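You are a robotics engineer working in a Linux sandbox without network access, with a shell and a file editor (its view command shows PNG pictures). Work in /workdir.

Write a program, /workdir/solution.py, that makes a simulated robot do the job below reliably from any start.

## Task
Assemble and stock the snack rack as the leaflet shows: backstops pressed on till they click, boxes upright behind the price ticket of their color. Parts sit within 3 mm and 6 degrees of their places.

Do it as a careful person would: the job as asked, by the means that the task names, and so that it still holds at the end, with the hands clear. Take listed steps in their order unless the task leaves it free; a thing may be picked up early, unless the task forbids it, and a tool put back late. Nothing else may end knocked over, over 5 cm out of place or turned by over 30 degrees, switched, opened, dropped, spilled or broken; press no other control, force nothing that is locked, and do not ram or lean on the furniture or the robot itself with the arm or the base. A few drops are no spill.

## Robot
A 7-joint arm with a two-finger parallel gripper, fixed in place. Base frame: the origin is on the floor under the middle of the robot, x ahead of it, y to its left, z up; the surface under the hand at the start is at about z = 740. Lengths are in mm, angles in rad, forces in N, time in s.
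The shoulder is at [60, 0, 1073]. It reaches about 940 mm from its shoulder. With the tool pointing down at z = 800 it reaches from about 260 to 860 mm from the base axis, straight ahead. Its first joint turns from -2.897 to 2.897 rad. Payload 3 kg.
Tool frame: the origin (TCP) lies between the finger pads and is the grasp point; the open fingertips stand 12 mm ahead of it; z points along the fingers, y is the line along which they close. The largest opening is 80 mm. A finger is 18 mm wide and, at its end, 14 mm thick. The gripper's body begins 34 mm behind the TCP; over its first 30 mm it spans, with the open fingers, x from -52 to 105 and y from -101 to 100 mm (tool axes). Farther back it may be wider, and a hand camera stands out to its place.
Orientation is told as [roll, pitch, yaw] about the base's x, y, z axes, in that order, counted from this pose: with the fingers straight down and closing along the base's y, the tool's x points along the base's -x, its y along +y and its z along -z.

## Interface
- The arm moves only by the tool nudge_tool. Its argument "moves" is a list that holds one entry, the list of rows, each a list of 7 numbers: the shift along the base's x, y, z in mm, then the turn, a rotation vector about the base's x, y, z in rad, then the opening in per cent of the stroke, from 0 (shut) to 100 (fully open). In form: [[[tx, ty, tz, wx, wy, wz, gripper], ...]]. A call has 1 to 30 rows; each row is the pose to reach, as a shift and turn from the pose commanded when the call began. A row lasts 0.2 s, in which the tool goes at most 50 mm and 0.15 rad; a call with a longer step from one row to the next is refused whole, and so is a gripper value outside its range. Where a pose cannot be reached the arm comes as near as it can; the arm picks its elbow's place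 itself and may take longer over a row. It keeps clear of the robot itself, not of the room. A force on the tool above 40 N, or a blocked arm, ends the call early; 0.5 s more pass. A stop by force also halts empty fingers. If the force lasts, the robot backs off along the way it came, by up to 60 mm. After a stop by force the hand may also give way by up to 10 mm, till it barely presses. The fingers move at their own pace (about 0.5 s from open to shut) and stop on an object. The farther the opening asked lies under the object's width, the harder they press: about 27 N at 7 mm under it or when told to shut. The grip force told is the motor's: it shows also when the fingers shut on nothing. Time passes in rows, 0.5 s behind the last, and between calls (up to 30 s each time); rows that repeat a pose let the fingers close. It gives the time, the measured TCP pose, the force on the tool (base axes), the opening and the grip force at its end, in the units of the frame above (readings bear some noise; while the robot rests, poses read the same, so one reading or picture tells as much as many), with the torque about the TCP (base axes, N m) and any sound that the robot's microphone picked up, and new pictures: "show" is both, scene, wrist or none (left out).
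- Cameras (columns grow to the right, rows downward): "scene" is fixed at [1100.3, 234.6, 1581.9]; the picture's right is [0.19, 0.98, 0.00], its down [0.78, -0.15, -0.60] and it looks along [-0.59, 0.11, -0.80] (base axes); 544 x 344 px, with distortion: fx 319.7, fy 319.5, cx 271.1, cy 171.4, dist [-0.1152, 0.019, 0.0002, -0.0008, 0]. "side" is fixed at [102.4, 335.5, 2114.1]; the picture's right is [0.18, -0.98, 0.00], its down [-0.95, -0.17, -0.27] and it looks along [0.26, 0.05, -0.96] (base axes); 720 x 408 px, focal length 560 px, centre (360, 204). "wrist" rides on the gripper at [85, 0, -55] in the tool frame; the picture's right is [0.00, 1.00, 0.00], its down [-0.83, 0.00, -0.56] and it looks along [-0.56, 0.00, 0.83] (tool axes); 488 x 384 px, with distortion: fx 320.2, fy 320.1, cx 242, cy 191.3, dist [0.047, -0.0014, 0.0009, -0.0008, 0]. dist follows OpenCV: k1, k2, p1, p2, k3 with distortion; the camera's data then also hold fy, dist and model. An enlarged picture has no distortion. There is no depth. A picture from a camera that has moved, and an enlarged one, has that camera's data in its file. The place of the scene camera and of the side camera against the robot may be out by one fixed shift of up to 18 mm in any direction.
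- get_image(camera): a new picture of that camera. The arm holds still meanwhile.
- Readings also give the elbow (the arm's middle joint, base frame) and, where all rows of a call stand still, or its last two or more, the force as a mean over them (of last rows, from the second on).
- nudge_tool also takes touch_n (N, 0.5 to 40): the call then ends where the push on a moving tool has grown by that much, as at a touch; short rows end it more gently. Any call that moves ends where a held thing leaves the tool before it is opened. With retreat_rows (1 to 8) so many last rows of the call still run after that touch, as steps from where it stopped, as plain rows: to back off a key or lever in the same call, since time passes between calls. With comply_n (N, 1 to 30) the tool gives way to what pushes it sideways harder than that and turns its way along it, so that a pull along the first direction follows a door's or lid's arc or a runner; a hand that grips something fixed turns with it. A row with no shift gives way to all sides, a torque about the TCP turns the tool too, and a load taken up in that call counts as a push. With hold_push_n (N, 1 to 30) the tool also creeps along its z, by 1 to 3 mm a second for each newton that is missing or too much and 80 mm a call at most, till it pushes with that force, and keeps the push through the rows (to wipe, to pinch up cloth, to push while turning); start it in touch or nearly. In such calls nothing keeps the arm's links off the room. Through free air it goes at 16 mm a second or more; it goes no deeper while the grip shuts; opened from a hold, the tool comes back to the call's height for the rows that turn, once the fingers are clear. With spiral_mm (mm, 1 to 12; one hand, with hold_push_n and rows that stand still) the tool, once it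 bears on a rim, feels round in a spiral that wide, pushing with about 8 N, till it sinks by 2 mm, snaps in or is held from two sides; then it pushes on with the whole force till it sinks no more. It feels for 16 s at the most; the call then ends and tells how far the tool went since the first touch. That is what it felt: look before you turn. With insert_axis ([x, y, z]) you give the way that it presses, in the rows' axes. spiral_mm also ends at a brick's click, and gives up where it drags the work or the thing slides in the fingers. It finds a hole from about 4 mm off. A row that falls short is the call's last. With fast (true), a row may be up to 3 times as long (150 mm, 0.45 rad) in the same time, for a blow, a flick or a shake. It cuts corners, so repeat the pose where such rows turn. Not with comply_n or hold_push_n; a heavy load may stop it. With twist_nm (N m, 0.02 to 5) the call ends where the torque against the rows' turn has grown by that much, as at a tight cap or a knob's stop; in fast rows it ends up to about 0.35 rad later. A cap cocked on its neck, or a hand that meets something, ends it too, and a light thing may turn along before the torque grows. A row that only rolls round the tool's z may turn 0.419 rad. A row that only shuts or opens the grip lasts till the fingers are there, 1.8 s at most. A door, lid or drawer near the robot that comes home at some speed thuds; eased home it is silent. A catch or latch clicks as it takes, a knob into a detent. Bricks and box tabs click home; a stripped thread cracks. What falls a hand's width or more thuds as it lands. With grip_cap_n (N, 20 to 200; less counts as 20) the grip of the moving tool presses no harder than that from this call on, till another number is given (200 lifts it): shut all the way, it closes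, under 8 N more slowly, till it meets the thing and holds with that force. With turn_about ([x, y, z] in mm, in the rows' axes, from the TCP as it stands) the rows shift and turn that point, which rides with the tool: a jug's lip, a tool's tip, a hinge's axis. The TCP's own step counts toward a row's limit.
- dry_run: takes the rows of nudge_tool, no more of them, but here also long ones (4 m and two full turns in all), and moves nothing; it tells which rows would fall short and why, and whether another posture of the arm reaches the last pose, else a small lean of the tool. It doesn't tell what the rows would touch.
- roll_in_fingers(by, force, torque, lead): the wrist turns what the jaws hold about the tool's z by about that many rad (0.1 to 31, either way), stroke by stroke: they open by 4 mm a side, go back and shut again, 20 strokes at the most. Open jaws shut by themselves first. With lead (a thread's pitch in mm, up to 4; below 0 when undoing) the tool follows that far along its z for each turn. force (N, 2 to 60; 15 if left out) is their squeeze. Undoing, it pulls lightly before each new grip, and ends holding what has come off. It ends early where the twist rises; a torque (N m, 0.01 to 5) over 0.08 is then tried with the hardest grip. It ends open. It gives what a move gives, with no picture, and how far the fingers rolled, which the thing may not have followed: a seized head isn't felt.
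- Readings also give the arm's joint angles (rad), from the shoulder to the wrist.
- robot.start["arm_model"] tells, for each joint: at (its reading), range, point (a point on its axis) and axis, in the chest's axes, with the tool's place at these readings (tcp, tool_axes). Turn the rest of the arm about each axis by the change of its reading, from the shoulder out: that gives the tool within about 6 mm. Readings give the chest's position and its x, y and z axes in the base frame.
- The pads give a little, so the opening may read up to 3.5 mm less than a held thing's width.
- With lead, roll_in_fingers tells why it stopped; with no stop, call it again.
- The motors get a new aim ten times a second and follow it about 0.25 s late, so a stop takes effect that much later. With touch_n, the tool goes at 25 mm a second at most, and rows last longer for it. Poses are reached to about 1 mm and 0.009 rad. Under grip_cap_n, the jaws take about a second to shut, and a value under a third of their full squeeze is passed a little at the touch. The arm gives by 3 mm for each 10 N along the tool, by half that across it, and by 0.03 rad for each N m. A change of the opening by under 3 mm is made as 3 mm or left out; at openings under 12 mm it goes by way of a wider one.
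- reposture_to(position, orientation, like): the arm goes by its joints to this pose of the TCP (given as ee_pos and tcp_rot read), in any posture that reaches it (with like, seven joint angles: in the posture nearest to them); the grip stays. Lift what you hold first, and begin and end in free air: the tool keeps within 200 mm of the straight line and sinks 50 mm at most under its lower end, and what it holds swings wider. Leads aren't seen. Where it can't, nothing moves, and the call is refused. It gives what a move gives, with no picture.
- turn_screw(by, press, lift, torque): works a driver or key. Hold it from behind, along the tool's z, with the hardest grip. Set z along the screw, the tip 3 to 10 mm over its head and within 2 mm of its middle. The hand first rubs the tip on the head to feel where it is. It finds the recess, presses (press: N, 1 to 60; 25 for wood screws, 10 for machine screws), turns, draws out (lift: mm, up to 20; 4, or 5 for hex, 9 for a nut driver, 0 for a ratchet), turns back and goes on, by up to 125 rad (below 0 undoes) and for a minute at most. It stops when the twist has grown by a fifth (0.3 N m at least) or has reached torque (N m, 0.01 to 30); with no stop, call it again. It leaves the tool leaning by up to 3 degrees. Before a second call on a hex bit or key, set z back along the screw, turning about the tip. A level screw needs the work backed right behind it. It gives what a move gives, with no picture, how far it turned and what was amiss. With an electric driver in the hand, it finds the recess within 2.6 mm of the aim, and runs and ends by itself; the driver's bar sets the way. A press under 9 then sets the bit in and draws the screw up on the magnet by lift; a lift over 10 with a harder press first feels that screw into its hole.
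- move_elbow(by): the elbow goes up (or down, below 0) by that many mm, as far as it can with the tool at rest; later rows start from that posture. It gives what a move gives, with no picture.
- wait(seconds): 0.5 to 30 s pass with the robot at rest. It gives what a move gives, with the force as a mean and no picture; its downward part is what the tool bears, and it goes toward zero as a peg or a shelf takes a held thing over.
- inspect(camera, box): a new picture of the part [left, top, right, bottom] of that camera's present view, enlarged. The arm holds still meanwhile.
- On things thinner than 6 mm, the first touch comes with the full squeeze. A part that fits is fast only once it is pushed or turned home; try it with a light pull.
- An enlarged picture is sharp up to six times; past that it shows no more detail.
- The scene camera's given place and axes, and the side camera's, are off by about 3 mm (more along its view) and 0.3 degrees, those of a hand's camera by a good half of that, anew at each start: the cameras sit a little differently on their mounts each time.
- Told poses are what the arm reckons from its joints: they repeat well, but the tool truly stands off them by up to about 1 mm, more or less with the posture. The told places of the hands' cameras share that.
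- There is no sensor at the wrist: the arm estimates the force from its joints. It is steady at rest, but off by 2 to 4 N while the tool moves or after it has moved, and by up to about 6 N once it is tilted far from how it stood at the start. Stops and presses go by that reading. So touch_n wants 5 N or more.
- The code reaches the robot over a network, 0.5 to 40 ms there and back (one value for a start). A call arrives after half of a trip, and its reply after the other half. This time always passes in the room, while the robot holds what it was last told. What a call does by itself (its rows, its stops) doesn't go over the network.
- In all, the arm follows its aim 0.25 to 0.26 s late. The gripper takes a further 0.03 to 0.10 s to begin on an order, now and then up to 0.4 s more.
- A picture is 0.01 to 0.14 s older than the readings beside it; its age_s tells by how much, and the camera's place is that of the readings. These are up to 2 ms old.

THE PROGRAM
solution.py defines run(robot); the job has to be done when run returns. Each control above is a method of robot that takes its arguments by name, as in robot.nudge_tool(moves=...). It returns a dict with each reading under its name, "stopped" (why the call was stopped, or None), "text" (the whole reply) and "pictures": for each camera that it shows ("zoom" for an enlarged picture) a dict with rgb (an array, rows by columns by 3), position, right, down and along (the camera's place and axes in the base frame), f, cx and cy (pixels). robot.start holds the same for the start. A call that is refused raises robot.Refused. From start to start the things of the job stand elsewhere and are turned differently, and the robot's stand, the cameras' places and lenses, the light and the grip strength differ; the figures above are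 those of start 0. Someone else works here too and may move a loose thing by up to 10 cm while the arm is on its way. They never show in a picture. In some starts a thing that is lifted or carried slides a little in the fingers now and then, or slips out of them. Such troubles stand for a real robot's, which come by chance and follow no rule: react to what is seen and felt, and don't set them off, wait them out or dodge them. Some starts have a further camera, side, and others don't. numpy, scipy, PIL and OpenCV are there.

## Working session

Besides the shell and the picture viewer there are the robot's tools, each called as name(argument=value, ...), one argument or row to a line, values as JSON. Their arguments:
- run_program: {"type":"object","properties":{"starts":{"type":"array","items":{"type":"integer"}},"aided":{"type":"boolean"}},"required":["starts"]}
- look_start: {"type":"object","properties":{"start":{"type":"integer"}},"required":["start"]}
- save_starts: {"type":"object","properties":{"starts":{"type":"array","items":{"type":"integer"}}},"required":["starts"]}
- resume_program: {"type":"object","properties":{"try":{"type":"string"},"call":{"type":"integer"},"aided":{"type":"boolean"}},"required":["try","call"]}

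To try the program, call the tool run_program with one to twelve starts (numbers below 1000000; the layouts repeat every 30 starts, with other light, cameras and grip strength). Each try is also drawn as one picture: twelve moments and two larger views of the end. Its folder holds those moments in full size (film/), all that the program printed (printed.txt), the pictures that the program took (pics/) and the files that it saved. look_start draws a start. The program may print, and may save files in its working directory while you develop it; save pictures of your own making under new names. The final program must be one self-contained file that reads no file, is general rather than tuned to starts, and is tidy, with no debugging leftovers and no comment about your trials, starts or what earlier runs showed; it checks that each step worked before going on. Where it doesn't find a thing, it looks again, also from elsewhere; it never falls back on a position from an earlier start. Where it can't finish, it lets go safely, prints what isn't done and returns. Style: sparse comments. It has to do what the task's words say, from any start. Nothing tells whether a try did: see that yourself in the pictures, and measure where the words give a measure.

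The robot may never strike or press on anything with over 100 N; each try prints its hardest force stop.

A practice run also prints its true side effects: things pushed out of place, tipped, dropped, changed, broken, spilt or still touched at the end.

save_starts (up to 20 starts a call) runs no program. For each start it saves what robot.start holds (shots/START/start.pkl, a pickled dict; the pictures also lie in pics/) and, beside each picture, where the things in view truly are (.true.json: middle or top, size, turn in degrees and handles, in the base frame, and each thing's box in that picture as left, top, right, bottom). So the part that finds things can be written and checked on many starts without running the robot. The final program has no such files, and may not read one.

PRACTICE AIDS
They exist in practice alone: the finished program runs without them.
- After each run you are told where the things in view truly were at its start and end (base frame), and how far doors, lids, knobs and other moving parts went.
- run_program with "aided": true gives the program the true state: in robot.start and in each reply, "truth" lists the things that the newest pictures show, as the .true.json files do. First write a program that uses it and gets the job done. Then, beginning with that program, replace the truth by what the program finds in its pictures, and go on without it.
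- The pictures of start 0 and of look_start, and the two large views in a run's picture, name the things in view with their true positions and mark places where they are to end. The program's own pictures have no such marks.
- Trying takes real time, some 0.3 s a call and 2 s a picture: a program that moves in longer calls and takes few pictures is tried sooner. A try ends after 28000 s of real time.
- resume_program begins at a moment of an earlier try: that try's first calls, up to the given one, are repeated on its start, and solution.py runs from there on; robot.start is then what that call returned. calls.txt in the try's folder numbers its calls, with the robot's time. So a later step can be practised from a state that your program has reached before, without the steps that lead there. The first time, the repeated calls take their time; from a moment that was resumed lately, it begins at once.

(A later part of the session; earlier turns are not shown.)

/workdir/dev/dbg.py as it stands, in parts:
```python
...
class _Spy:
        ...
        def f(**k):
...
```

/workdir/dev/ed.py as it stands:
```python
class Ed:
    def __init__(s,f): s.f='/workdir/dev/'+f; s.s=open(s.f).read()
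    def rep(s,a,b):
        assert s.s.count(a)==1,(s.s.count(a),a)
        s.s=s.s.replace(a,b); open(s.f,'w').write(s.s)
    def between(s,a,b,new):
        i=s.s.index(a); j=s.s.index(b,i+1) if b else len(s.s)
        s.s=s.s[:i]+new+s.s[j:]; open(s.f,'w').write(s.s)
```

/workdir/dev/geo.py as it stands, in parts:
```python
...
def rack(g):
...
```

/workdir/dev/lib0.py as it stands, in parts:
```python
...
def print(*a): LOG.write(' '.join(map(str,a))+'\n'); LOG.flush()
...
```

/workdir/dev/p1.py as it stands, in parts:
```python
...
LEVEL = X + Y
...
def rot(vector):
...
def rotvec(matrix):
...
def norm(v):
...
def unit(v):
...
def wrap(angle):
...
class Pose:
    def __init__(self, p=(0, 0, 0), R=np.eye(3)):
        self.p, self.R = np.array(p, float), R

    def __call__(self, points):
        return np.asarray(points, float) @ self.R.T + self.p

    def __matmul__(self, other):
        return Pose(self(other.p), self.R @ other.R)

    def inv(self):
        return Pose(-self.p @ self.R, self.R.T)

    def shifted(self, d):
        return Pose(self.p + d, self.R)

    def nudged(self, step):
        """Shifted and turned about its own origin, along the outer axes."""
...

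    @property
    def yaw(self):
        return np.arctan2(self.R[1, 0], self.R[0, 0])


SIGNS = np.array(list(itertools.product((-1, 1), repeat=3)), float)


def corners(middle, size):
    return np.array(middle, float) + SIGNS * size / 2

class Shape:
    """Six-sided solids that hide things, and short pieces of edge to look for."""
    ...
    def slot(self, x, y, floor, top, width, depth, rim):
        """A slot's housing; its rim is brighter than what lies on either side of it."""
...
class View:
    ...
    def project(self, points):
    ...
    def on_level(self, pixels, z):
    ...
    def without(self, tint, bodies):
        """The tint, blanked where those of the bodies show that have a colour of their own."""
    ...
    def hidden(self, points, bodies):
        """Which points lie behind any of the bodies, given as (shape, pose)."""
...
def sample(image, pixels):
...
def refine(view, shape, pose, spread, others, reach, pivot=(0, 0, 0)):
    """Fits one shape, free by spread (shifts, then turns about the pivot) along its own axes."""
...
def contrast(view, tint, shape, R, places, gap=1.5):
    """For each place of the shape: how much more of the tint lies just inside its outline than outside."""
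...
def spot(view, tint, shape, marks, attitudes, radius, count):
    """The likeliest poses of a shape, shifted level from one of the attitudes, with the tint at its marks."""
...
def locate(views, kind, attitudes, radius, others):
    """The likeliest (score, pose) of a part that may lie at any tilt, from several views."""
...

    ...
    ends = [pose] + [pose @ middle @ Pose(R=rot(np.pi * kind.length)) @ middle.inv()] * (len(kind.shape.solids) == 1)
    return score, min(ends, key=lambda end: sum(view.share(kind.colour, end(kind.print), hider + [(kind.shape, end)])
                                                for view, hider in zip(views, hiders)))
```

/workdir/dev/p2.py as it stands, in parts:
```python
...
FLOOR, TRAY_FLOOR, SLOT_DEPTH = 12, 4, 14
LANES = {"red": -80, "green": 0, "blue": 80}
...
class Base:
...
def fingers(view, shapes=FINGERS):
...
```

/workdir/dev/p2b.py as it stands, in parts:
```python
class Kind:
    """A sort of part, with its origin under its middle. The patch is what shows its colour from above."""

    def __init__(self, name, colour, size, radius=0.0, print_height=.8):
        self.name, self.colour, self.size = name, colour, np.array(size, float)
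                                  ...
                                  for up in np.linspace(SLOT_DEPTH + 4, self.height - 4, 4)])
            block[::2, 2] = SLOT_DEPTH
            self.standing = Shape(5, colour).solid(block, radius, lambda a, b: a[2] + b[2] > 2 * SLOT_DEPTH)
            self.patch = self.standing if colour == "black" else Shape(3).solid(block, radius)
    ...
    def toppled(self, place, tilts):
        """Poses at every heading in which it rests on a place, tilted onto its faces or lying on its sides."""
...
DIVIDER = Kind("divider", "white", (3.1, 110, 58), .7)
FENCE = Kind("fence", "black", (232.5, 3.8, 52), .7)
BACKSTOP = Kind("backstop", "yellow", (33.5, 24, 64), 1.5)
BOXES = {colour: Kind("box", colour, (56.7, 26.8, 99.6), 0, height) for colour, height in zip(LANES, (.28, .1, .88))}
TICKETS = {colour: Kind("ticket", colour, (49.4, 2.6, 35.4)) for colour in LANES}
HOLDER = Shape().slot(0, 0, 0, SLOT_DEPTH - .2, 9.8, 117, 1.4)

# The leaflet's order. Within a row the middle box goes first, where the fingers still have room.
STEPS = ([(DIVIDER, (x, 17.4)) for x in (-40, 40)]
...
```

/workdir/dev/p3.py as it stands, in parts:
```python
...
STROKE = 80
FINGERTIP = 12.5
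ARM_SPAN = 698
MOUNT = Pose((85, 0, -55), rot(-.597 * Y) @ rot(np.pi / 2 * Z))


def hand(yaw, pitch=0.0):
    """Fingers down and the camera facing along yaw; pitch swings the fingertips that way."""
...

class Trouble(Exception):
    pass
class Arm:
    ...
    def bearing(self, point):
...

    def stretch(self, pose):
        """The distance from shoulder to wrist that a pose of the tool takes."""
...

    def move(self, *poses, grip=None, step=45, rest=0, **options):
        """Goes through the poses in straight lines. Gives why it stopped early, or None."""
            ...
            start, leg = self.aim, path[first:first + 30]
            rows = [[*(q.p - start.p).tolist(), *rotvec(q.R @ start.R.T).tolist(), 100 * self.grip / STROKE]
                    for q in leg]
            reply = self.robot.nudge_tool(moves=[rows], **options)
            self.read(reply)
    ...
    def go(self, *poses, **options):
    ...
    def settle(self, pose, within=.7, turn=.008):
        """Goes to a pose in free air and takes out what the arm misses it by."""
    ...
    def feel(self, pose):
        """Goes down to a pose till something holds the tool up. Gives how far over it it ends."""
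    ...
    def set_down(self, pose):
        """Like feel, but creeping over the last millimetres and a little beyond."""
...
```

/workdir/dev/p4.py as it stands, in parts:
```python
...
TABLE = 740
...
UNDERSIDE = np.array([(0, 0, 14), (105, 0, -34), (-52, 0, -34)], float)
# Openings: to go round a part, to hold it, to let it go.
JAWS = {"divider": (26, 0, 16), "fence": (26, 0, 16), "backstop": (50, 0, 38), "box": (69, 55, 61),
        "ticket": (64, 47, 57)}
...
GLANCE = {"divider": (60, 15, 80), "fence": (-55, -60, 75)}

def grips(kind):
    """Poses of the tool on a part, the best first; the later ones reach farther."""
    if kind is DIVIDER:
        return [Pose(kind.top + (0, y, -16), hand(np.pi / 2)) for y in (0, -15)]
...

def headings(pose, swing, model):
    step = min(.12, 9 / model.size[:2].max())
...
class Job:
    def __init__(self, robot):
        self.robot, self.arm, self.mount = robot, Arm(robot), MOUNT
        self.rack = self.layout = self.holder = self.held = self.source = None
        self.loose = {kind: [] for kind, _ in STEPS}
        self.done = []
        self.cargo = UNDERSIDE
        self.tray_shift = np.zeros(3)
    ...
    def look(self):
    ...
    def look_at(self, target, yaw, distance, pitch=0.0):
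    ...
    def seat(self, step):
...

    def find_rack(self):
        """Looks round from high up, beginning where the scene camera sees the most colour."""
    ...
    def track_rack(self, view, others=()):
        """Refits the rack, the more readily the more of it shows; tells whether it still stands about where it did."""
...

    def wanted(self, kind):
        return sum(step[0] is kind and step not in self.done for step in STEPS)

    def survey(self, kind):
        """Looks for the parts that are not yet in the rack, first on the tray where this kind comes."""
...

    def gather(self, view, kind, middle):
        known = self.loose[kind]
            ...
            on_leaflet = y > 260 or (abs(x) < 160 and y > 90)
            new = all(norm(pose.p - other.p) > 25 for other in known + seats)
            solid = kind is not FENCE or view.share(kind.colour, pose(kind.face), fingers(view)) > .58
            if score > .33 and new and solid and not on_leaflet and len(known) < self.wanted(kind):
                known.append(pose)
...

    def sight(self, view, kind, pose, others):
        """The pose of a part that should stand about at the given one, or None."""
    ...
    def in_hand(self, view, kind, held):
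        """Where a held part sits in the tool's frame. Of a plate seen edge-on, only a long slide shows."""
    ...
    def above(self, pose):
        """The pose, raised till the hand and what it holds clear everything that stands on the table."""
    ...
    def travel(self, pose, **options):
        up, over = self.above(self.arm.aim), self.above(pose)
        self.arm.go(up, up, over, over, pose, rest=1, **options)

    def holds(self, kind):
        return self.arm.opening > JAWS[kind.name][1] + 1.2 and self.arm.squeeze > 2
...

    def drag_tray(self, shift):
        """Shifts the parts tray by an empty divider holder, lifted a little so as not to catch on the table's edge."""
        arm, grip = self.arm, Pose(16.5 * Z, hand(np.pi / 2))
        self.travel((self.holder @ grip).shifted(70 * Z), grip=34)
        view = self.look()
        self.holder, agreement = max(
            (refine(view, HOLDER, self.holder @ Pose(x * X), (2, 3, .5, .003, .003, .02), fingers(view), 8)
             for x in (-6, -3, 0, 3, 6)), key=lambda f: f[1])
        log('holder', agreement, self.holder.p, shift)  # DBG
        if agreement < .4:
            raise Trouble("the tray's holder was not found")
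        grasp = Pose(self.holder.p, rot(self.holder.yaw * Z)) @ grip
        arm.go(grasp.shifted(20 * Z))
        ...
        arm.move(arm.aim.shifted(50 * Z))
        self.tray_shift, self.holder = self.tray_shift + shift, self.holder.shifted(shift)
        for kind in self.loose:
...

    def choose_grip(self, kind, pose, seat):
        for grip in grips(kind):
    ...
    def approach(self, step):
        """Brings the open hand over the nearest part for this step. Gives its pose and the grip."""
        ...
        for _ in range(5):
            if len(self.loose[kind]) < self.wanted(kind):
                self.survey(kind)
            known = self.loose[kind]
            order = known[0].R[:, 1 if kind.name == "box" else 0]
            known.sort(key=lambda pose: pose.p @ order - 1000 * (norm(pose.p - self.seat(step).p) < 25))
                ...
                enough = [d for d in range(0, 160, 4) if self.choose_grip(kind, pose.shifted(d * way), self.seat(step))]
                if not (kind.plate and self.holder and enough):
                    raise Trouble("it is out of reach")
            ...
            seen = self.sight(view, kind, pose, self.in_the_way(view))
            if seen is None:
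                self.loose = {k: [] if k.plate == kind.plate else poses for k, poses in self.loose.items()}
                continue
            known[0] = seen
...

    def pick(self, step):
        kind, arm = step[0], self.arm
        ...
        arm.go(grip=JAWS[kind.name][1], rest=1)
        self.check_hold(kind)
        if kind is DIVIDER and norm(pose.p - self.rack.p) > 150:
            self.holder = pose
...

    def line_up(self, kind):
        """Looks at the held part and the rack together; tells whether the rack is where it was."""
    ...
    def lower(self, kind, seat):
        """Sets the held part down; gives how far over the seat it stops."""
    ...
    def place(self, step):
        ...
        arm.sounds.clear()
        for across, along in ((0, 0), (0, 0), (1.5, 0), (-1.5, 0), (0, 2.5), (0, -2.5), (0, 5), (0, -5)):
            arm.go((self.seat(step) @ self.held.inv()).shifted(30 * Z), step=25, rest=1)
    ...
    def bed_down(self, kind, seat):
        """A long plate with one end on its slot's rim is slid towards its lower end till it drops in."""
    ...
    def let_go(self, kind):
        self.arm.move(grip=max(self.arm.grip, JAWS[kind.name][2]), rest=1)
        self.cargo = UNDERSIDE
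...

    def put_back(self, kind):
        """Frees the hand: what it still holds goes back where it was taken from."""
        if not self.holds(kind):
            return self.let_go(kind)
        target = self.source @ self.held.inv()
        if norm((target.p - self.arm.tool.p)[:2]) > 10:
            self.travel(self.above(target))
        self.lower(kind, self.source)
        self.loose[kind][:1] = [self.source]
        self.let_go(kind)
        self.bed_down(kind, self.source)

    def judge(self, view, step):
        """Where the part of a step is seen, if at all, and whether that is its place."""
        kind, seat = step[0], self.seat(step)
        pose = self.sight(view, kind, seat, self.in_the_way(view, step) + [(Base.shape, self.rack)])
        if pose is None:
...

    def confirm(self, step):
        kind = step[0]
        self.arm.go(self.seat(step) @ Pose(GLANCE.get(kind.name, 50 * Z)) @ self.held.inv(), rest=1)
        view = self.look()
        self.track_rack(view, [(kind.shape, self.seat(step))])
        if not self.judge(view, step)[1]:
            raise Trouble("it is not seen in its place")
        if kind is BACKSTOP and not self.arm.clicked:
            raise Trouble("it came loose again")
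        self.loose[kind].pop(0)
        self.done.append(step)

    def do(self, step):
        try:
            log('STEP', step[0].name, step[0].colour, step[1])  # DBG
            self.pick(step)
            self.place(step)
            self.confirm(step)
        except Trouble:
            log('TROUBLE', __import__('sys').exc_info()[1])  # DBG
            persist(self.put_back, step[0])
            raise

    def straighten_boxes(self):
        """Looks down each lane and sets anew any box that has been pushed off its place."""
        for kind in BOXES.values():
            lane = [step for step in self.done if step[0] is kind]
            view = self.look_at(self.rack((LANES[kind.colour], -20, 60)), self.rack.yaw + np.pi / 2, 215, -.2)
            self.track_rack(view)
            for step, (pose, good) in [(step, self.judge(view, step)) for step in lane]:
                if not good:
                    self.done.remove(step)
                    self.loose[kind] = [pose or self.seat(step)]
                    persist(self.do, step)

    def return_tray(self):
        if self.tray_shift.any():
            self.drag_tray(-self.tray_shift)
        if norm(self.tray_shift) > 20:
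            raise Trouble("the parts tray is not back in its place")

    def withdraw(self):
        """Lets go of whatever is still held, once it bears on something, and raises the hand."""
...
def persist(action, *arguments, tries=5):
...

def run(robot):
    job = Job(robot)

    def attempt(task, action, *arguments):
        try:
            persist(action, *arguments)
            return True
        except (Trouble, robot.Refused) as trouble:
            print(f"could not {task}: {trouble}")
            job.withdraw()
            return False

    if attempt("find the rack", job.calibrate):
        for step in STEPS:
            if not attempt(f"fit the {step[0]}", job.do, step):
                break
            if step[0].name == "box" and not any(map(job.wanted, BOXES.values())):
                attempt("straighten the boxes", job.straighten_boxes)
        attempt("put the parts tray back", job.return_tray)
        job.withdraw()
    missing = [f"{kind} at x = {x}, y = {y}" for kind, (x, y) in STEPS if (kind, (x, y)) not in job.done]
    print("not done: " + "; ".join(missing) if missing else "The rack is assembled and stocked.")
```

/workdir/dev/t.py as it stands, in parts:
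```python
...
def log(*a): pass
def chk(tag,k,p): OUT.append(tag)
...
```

View /workdir/m.png

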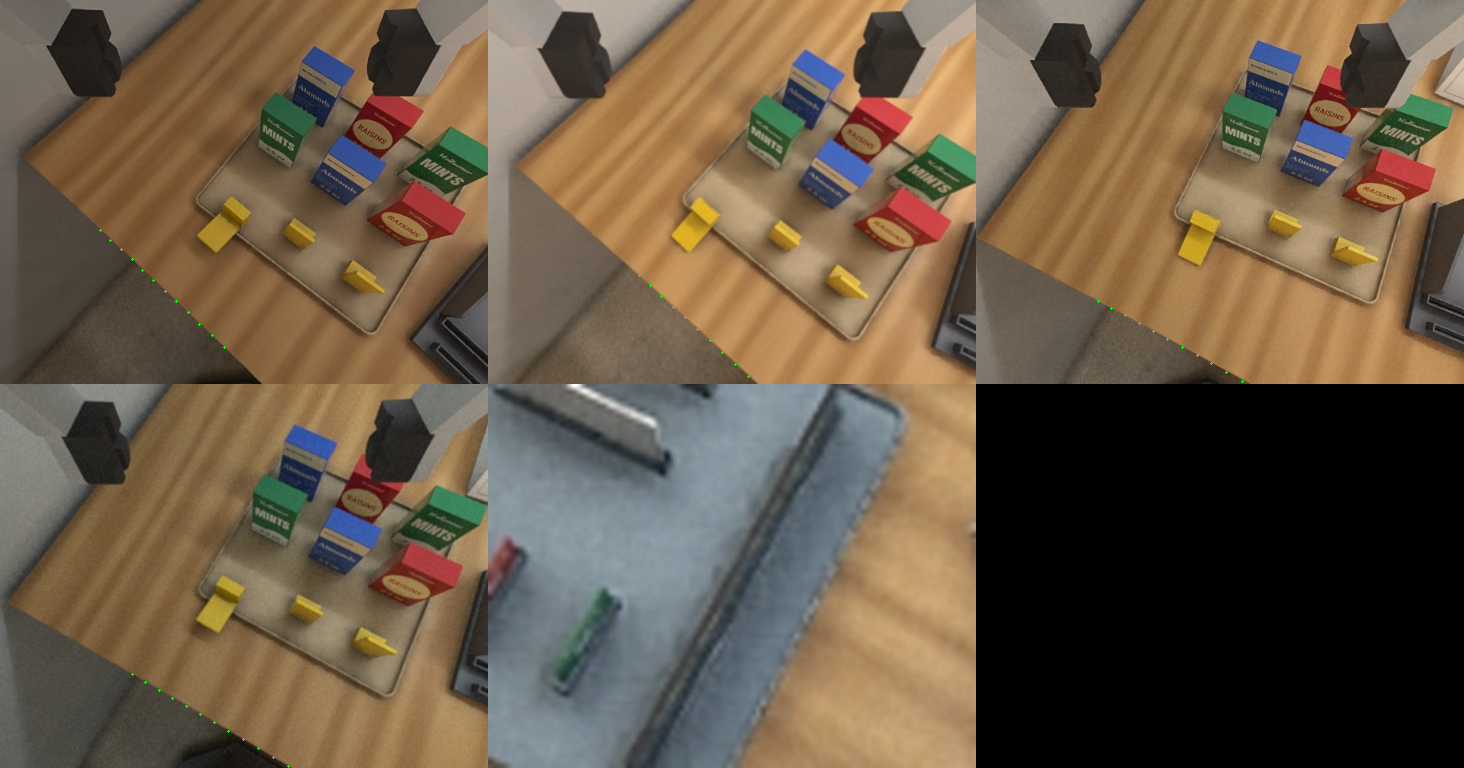

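```bash
cd /workdir && cp dev/p4.py dev/p4_before_recovery.py
python3 - <<'E'
import sys;sys.path.insert(0,'/workdir/dev')
from ed import Ed
e=Ed('p1.py')
e.rep('''    return score, min(ends, key=lambda end: sum(view.share''','''    return score, min(ends, key=lambda end: max(view.share''')
open('/workdir/dev/p1.py','a').write('''

def brink(view, frame):
    """The sharpest step from floor to wood along a frame's y: its strength, and the frame moved onto it."""
    ys, found = np.arange(-120, 120, .5), []
    for turn in np.arange(-.5, .5, .008):
        turned = frame @ Pose(R=rot(turn * Z))
        pixels = view.project(turned(ys[:, None, None] * Y + np.linspace(-110, 110, 23)[:, None] * X))
        warmth = sample(view.tone, pixels) @ (1.3, 0, -1)
        steps = np.median(warmth[6:] - warmth[:-6], 1)
        found.append((steps.max(), turned @ Pose(ys[3 + steps.argmax()] * Y)))
    return max(found, key=lambda f: f[0])
''')
e=Ed('p2b.py')
e.rep("(.28, .1, .88)","(.09, .09, .86)")
e.rep("print_height=.8","print_height=.82")
e.rep('''            block[::2, 2] = SLOT_DEPTH
''','''            self.holder = Shape().slot(0, 0, 0, SLOT_DEPTH - .2, size[0] + 6.7, size[1] + 7, 1.4)
            block[::2, 2] = SLOT_DEPTH
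''')
e.rep("HOLDER = Shape().slot(0, 0, 0, SLOT_DEPTH - .2, 9.8, 117, 1.4)\n","")
e.between("# The leaflet's order","",'''# The leaflet's pictures in their order. Within a row the middle box goes first, where the fingers still have room.
LEAFLET = [[(DIVIDER, (x, 17.4)) for x in (-40, 40)],
           [(BACKSTOP, (x, 57)) for x in LANES.values()],
           [(FENCE, (0, -45.6))],
           *([(BOXES[c], (LANES[c], y)) for c in ("green", "red", "blue")] for y in (23, -19.2)),
           [(TICKETS[c], (LANES[c], -73.6)) for c in ("blue", "red", "green")]]
STEPS = sum(LEAFLET, [])
''')
e=Ed('p3.py')
e.rep('''def hand(yaw''','''# Points under the hand and its camera, and on a finger from its pad outward.
PALM = np.array([(x, y, -34 if x < 45 else -48) for x in range(-52, 106, 4) for y in range(-100, 101, 4)
                 if x < 45 or abs(y) < 50], float)
FINGER = np.array([(x, y, z) for x in np.linspace(-9, 9, 5) for z in (FINGERTIP, 5, -5, -15, -25)
                   for y in np.linspace(0, 18.2 - .35 * z, 7)])


def hand(yaw''')
e.rep('''rot(np.pi / 2 * Z))


# Points''','''rot(np.pi / 2 * Z))
# Points''')
e.rep('''class Trouble(''','''def room(points, bodies):
    """About the least distance from the points to the bodies."""
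    return min((shape.solids[..., :3] @ pose.inv()(points).T - shape.solids[..., 3:]).max(1).min()
               for shape, pose in bodies)


class Trouble(''')
e.rep('''    def stretch(self''','''    def swivel(self, pose):
        """How far a hand that points down is turned from facing away from the shoulder."""
        return wrap(np.arctan2(-pose.R[0, 1], pose.R[1, 1]) - self.bearing(pose.p))

    def stretch(self''')
e.rep('''    def move(self''','''    def rows(self, poses):
        return [[*(pose.p - self.aim.p).tolist(), *rotvec(pose.R @ self.aim.R.T).tolist(), 100 * self.grip / STROKE]
                for pose in poses]

    def reaches(self, poses):
        return "would fall short" not in self.robot.dry_run(moves=[self.rows(poses)])["text"]

    def move(self''')
e.rep('''            rows = [[*(q.p - start.p).tolist(), *rotvec(q.R @ start.R.T).tolist(), 100 * self.grip / STROKE]
                    for q in leg]
            reply = self.robot.nudge_tool(moves=[rows], **options)''','''            reply = self.robot.nudge_tool(moves=[self.rows(leg)], **options)''')
e.rep('''    @property
    def clicked''','''    @property
    def holding(self):
        return self.opening > self.grip + 1.2 and self.squeeze > 2

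    def check_hold(self):
        if not self.holding:
            raise Trouble("it is not in the fingers")

    @property
    def clicked''')

e=Ed('p4.py')
e.rep('''def headings(''','''def rescue_grips(kind, pose):
    """Grips from above on opposite sides of a fallen part, as (cost, tool, its axes without lean, width)."""
    up = abs(pose.R[2]).argmax()
    block = kind.shape.corners[-8:] if up == 2 else kind.shape.corners[:8]
    size = np.ptp(block, axis=0)
    face = pose(block.mean(0)) + pose.R[:, up] * np.sign(pose.R[2, up]) * size[up] / 2
    for closing, along in itertools.permutations({0, 1, 2} - {up}):
        width = size[closing]
        if width > 66 or (closing == 2 and width < kind.height - 1):
            continue
        tips = np.array([[(x, y, FINGERTIP) for x in (-9, 9)] for y in (-width / 2, width / 2)])
        for side, follow, lean in itertools.product((-1, 1), (1, .5, 0), (0, -.25, .25, -.5, .5)):
            y = unit(side * pose.R[:, closing] * (1, 1, follow))
            z = unit(np.cross(pose.R[:, along], y))
            z *= -np.sign(z[2])
            square = np.column_stack([np.cross(y, z), y, z])
            R = square @ rot(lean * Y)
            bites = np.array([-1, 1]) * side * pose.R[2, closing] * width / 2 - (tips @ R[2]).min(1)
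            for offset, bite in itertools.product(np.linspace(-.39, .39, 7), (14, 6, 3.5, 2.3, 1.5)):
                tool = Pose(face + offset * size[along] * pose.R[:, along] + (bites.min() - bite) * Z, R)
                if bite < size[up] + 3.5:
                    yield 6 * abs(lean) + 3 * abs(offset) - follow - 2 * np.log(bite), tool, square, width


def level_path(grasp):
    """The way from pointing down over the table's edge to a level grasp from beyond it."""
    return [Pose(grasp.p + 230 * Z, grasp.R @ rot(-np.pi / 2 * X)),
            (grasp @ Pose(-30 * Z)).shifted(200 * Z), grasp @ Pose(-35 * Z), grasp]


def headings(''')
e.rep('''        self.rack = self.layout = self.holder = self.held = self.source = None
        self.loose = {kind: [] for kind, _ in STEPS}
        self.done = []
''','''        self.rack = self.layout = self.ledge = self.held = self.source = None
        self.loose = {kind: [] for kind, _ in STEPS}
        self.fallen = {kind: [] for kind, _ in STEPS}
        self.holders, self.done = {}, []
''')
e.rep('''    def find_rack(self''','''    def bodies(self, but=None):
        parts = [(kind.shape, pose) for known in (self.loose, self.fallen) for kind in known for pose in known[kind]
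                 if pose is not but]
        return parts + [(step[0].shape, self.seat(step)) for step in self.done] + [(Base.shape, self.rack)]

    def find_rack(self''')
e.between("    def wanted(self","    def gather(",'''    def missing(self, kind):
        """How many parts of a kind are neither in the rack nor known to be elsewhere."""
        wanted = sum(step[0] is kind and step not in self.done for step in STEPS)
        return max(0, wanted - len(self.loose[kind]) - len(self.fallen[kind]))

    def survey(self, kind):
        """Looks for the parts that are not yet in the rack, first on the tray where this kind comes."""
        side = 1 if kind.plate else -1
        self.loose[kind] = []
        stations = ((315, -20 if kind.plate else 0, 0), (315, 20, .6), (300, -110, -.4), (315, 110, 0),
                    (0, -80, 0), (-315, 0, 0))
        for x, y, turn in stations:
            middle = self.layout @ Pose((side * x, y, TRAY_FLOOR))
            view = self.look_at(middle(25 * Z), self.arm.bearing(middle.p) + side * turn, 420, -.3)
            for other in self.loose:
                if other.plate == kind.plate and self.missing(other):
                    self.gather(view, other, middle)
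            if self.missing(kind):
                self.seek_fallen(kind, middle.p, view)
            if not self.missing(kind):
                return

''')
e.rep('''            new = all(norm(pose.p - other.p) > 25 for other in known + seats)
''','''            lying = view.hidden(view.on_level(view.project(pose(kind.marks)), TABLE),
                                [(kind.shape, other) for other in self.fallen[kind]]).any()
            new = not lying and all(norm(pose.p - other.p) > 25 for other in known + seats)
''')
e.rep("and len(known) < self.wanted(kind):","and self.missing(kind):")
e.rep('''    def sight(self''','''    def seek_fallen(self, kind, place, view=None, but=None):
        """Looks round a place for a part that has fallen over and notes it. Tells whether there is one."""
        place, others, checked = place * LEVEL + (TABLE + 6) * Z, self.bodies(but), []
        view = view or self.look_at(place, self.arm.bearing(place), 420, -.3)
        tint = view.without(view.tint(kind.colour), others)
        for guess in spot(view, tint, kind.shape, kind.core, kind.toppled(place, (1.2, np.pi / 2)), 300, 24):
            middle = guess(kind.top / 2) * LEVEL + place * Z
            x, y, _ = self.layout.inv()(middle)
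            likely = -300 < y < (140 if abs(x) < 240 else 240) and contrast(view, tint, kind.shape, guess.R, guess.p, 4) > .18
            if likely and len(checked) < 3 and all(norm(middle - other) > 60 for other in checked):
                checked.append(middle)
                views = [self.look_at(middle, self.arm.bearing(middle) + turn, 270, -.3) for turn in (-.9, 0, .9)]
                score, pose = locate(views, kind, kind.toppled(middle, (0, .5, 1, 1.3, np.pi / 2)), 70, others)
                chk('fallen? %.2f' % score, kind, pose)  # DBG
                if score > .5 and pose.R[2, 2] < .96:
                    self.fallen[kind].append(pose)
                    return True
        return False

    def sight(self''')
e.rep('''        self.arm.go(up, up, over, over, pose, rest=1, **options)
''','''        middle = (up.p + over.p) / 2
        unwind = abs(self.arm.swivel(up) - self.arm.swivel(over)) > 2.6
        via = [self.above(Pose(middle, hand(self.arm.bearing(middle))))] if unwind else []
        self.arm.go(up, up, *via, over, over, pose, rest=1, **options)
''')
e.between("    def holds(self","    def drag_tray","")
e.rep('''        self.travel((self.holder @ grip).shifted(70 * Z), grip=34)
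        view = self.look()
        self.holder, agreement = max(
            (refine(view, HOLDER, self.holder @ Pose(x * X), (2, 3, .5, .003, .003, .02), fingers(view), 8)
''','''        holder = self.holders[DIVIDER]
        self.travel((holder @ grip).shifted(70 * Z), grip=34)
        view = self.look()
        holder, agreement = max(
            (refine(view, DIVIDER.holder, holder @ Pose(x * X), (2, 3, .5, .003, .003, .02), fingers(view), 8)
''')
e.rep("agreement, self.holder.p, shift","agreement, holder.p, shift")
e.rep("Pose(self.holder.p, rot(self.holder.yaw * Z))","Pose(holder.p, rot(holder.yaw * Z))")
e.between("        self.tray_shift, self.holder =","    def choose_grip",'''        self.tray_shift, self.holders[DIVIDER] = self.tray_shift + shift, holder
        self.holders = {kind: pose.shifted(shift) for kind, pose in self.holders.items()}
        self.loose = {kind: [pose.shifted(shift * kind.plate) for pose in poses] for kind, poses in self.loose.items()}

''')
e.rep('''            if len(self.loose[kind]) < self.wanted(kind):
                self.survey(kind)
            known = self.loose[kind]
''','''            if self.missing(kind):
                self.survey(kind)
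            self.stand_up(kind)
            known = self.loose[kind]
            if not known:
                raise Trouble("it lies where it cannot be taken" if self.fallen[kind] else "it was not found")
''')
e.rep("kind.plate and self.holder and enough","kind.plate and self.holders and enough")
e.rep('''            if seen is None:
                self.loose =''','''            if seen is None:
                self.seek_fallen(kind, pose.p, but=pose)
                self.loose =''')
e.between("    def pick(self","    def line_up",'''    def take(self, kind, pose, grasp, opening):
        """Shuts the fingers on a part, which they centre and square up, and lifts it a little."""
        arm = self.arm
        arm.go(grip=opening, rest=1)
        arm.check_hold()
        off = arm.tool.inv() @ grasp
        self.held = Pose(off.p * (1, 0, 1), rot(rotvec(off.R) * Y)) @ grasp.inv() @ pose
        self.source, self.cargo = pose, np.vstack([UNDERSIDE, self.held(kind.shape.corners - 5 * pose.R[2])])
        arm.go(grasp.shifted(45 * Z), step=12)
        arm.check_hold()

    def pick(self, kind, pose, grip):
        arm, grasp = self.arm, pose @ grip
        arm.settle(grasp.shifted((kind.height - grip.p[2] + 22) * Z), within=1, turn=.012)
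        if arm.feel(grasp) > 4:
            raise Trouble("the fingers met something beside it")
        if kind.plate and norm(pose.p - self.rack.p) > 150:
            self.holders[kind] = pose
        self.take(kind, pose, grasp, JAWS[kind.name][1])
        first, self.held = self.held, self.in_hand(self.look(), kind, self.held)
        if norm(self.held(kind.top) - first(kind.top)) > 7:
            raise Trouble("it slid in the fingers")

''')
e.rep("        self.check_hold(kind)\n        view","        self.arm.check_hold()\n        view")
e.rep("for across, along in ((0, 0), (0, 0), (1.5, 0), (-1.5, 0), (0, 2.5), (0, -2.5), (0, 5), (0, -5)):","for across, along in GROPING:")
e.rep('''

def grips(''','''# Where a part is tried, across and along its place, till it goes in.
GROPING = (0, 0), (0, 0), (1.5, 0), (-1.5, 0), (0, 2.5), (0, -2.5), (0, 5), (0, -5)


def grips(''')
e.rep("self.arm.move(grip=max(self.arm.grip, JAWS[kind.name][2]), rest=1)","self.arm.move(grip=max(self.arm.grip, JAWS[kind.name][2]), rest=1)")
e.between("    def put_back","    def judge",'''    def put_back(self, kind):
        """Frees the hand: what it still holds goes back where it was taken from."""
        if not self.arm.holding:
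            return self.let_go(kind)
        target = self.source @ self.held.inv()
        if norm((target.p - self.arm.tool.p)[:2]) > 10:
            self.travel(self.above(target))
        for across, along in GROPING:
            short = self.lower(kind, self.source @ Pose(across * kind.across + along * kind.length))
            if short < 8.5 or not kind.plate:
                break
        self.loose[kind][:1] = [self.source]
        self.let_go(kind)
        self.bed_down(kind, self.source)

''')
e.between("    def confirm","    def straighten_boxes",'''    def confirm(self, step):
        kind = step[0]
        for aside in (0, 0, 0), (0, -25, 35):
            self.arm.go(self.seat(step) @ Pose(GLANCE.get(kind.name, 50 * Z)).shifted(aside) @ self.held.inv(), rest=1)
            view = self.look()
            self.track_rack(view, [(kind.shape, self.seat(step))])
            seen, good = self.judge(view, step)
            if seen:
                break
        if not good:
            raise Trouble("it is not seen in its place")
        if kind is BACKSTOP and not self.arm.clicked:
            raise Trouble("it came loose again")
        self.loose[kind].pop(0)
        self.done.append(step)

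    def do(self, step):
        log('STEP', step[0].name, step[0].colour, step[1])  # DBG
        kind, (pose, grip) = step[0], self.approach(step)
        try:
            self.pick(kind, pose, grip)
            self.place(step)
        except Trouble:
            log('TROUBLE', __import__('sys').exc_info()[1])  # DBG
            lost = not self.arm.holding
            persist(self.put_back, kind)
            if lost and self.seek_fallen(kind, self.arm.tool.p, but=self.loose[kind][0]):
                self.forget_tray(kind)
            raise
        self.confirm(step)

    # ------------------------------------------------------------ fallen parts

    def stand_up(self, kind):
        """Lays a fallen part over the table's edge, where a level hand can take it and turn it upright."""
        arm, fallen, tried = self.arm, self.fallen[kind], []
        for _ in range(7):
            if not fallen or not (self.level_grasp(kind, fallen[-1]) or self.rescue_grip(kind, fallen[-1], tried)):
                return
            self.ledge = self.ledge or self.find_ledge()
            if not self.seek_fallen(kind, fallen.pop()(kind.top / 2)):
                return
            try:
                if self.rescue(kind, fallen[-1], tried):
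                    fallen.pop()
                    self.set_upright(kind)
            except Trouble:
                log('RESCUE', __import__('sys').exc_info()[1])  # DBG
                self.withdraw()

    def find_ledge(self):
        """A frame on the table's front edge, to the left of the robot, where a level hand can get at it."""
        arm = self.arm
        frame = self.layout @ Pose((self.layout.inv()(arm.shoulder)[0] - 280, -230, 0))
        for distance in (420, 300):
            strength, frame = brink(self.look_at(frame(55 * Y), frame.yaw + np.pi * .9, distance, -.55), frame)
            log('   brink', strength, self.layout.inv()(frame.p), frame.inv()(arm.shoulder))  # DBG
        for x in range(260, 381, 20) if strength > .1 else []:
            ledge = frame @ Pose((frame.inv()(arm.shoulder)[0] - x) * X)
            if all(arm.reaches(level_path(ledge @ Pose(15 * X - 25 * Y, rot(turn * Z) @ LEVEL_HAND))) for turn in (-.1, .1)):
                log('   ledge', x)  # DBG
                return ledge
        raise Trouble("no edge of the table was found to turn it at")

    def rescue_grip(self, kind, pose, tried):
        """The best grip on a fallen part that is in reach, has room and has not been tried."""
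        bodies = self.bodies(pose) + [(other.holder, place) for other, place in self.holders.items()]
        floor = min(pose(kind.shape.corners)[:, 2].min(), TABLE + TRAY_FLOOR)
        for _, tool, square, width in sorted(rescue_grips(kind, pose), key=lambda g: g[0] + .2 * abs(self.arm.swivel(g[1]))):
            if (self.arm.stretch(tool) > ARM_SPAN + 8 or abs(self.arm.swivel(tool)) > 2.5
                    or any(norm(tool.p - other.p) < 12 and abs(tool.R[:, 1] @ other.R[:, 1]) > .7 for other in tried)):
                continue
            jaws = tool(np.vstack([(FINGER + (width / 2 + 4) * Y) * (1, side, 1) for side in (-1, 1)]))
            if jaws[:, 2].min() > floor - .5 and room(jaws, bodies) > 0 and room(tool(PALM), bodies) > 3:
                return tool, square, width
        return None

    def level_grasp(self, kind, pose):
        """For a part whose top juts over the ledge: its pose made level, and the grasp from beyond."""
        x, y, _ = self.ledge.inv()(pose(kind.top)) if self.ledge else Y
        if abs(x) > 40 or y > -9 or unit(pose.R[:, 2] * LEVEL) @ self.ledge.R[:, 1] > -.98:
            return None
        up = abs(pose.R[2]).argmax()
        R = Rotation.align_vectors(Z, pose.R[:, up] * np.sign(pose.R[2, up]))[0].as_matrix() @ pose.R
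        pose = Pose(pose(kind.top / 2) - R @ kind.top / 2, R)
        pose = pose.shifted((self.ledge.p[2] + 1 - pose(kind.shape.corners)[:, 2].min()) * Z)
        depth = min(12, -y - FINGERTIP - 3)
        return pose, Pose(pose(kind.top - depth * Z), rot(np.arctan2(R[0, 2], -R[1, 2]) * Z) @ LEVEL_HAND)

    def rescue(self, kind, pose, tried):
        """Takes a fallen part a stage further. Tells whether it is now held by its top."""
        arm, level = self.arm, self.level_grasp(kind, pose)
        if level:
            pose, grasp = level
            over, beyond, before, _ = level_path(grasp)
            width = np.ptp(pose(kind.shape.corners[-8:])[:, 2])
            self.travel(over, grip=width + 24)
            arm.go(beyond, beyond, before.shifted(30 * Z))
            arm.settle(before)
            arm.move(grasp, step=3, touch_n=9)
            self.take(kind, pose, grasp, width - 1.7 if kind.name == "box" else 0)
            arm.go(beyond, over, step=25, rest=1)
            return True
        choice = self.rescue_grip(kind, pose, tried)
        if not choice:
            return False
        grasp, square, width = choice
        tried.append(grasp)
        self.travel(grasp.shifted(30 * Z), grip=width + 9)
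        arm.settle(grasp.shifted(20 * Z))
        short = arm.set_down(grasp.shifted(Z))
        log('   rescue grip', width, pose.inv()(grasp.p), grasp.R[:, 2], 'short %.1f' % short)  # DBG
        self.take(kind, pose, grasp, width - (1.7 if kind.name == "box" else 3))
        if pose.R[2, 2] > .7:
            return True
        self.lay_over_ledge(kind, square.T @ pose.R)
        arm.move(grip=width + 9, rest=1)
        self.let_go(kind)
        return False

    def lay_over_ledge(self, kind, attitude):
        R = hand(0) @ attitude
        R = rot(-np.arctan2(R[0, 2], -R[1, 2]) * Z) @ R
        pose = self.ledge @ Pose(.15 * kind.height * Y - R @ kind.top / 2, R)
        target = pose @ self.held.inv()
        lift = (self.ledge.p[2] - np.vstack([pose(kind.shape.corners), target(FINGER)])[:, 2].min()) * Z
        self.travel(target.shifted(lift + 30 * Z))
        self.fallen[kind][-1] = pose.shifted(lift)
        self.arm.settle(target.shifted(lift + 15 * Z))
        self.arm.set_down(target.shifted(lift))

    def set_upright(self, kind):
        """Stands the held part in its holder, or else on the table by the ledge."""
        place = self.holders.get(kind) or self.ledge @ Pose(50 * Y)
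        for turn in (0, np.pi) if kind.plate else (0, -1, 1):
            self.source = place @ Pose(R=rot(turn * Z))
            if abs(self.arm.swivel(self.source @ self.held.inv())) < 2.3:
                break
        self.loose[kind].insert(0, self.source)
        self.put_back(kind)

    # ------------------------------------------------------------ tidying up

''')
e.rep('''                self.loose = {k: [] if k.plate == kind.plate else poses for k, poses in self.loose.items()}
''','''                self.forget_tray(kind)
''')
e.rep('''    def survey(self''','''    def forget_tray(self, kind):
        self.loose = {other: [] if other.plate == kind.plate else poses for other, poses in self.loose.items()}

    def survey(self''')
e.rep('''# Openings:''','''LEVEL_HAND = rot(-np.pi / 2 * X)
# Openings:''')
e.between("def run(robot)","",'''def run(robot):
    job, failures = Job(robot), {}

    def attempt(task, action, *arguments):
        try:
            persist(action, *arguments)
            failures.pop(task, None)
        except (Trouble, robot.Refused) as trouble:
            failures[task] = trouble
            job.withdraw()

    def title(step):
        return "{} at x = {}, y = {}".format(step[0], *step[1])

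    attempt("find the rack", job.calibrate)
    for group in LEAFLET:
        # A fallen part may only be got at once its neighbours are gone, hence the second round.
        for step in [] if failures else group * 2:
            if step not in job.done:
                attempt("fit the " + title(step), job.do, step)
        if group is LEAFLET[-2] and not failures:
            attempt("straighten the boxes", job.straighten_boxes)
    attempt("put the parts tray back", job.return_tray)
    job.withdraw()
    for task, trouble in failures.items():
        print(f"could not {task}: {trouble}")
    missing = [title(step) for step in STEPS if step not in job.done]
    print("not done: " + "; ".join(missing) if missing else "The rack is assembled and stocked.")
''')
E
grep -n "wanted\|self.holder\b\|holds(" dev/p4.py
```

```text
164:        wanted = sum(step[0] is kind and step not in self.done for step in STEPS)
165:        return max(0, wanted - len(self.loose[kind]) - len(self.fallen[kind]))
```

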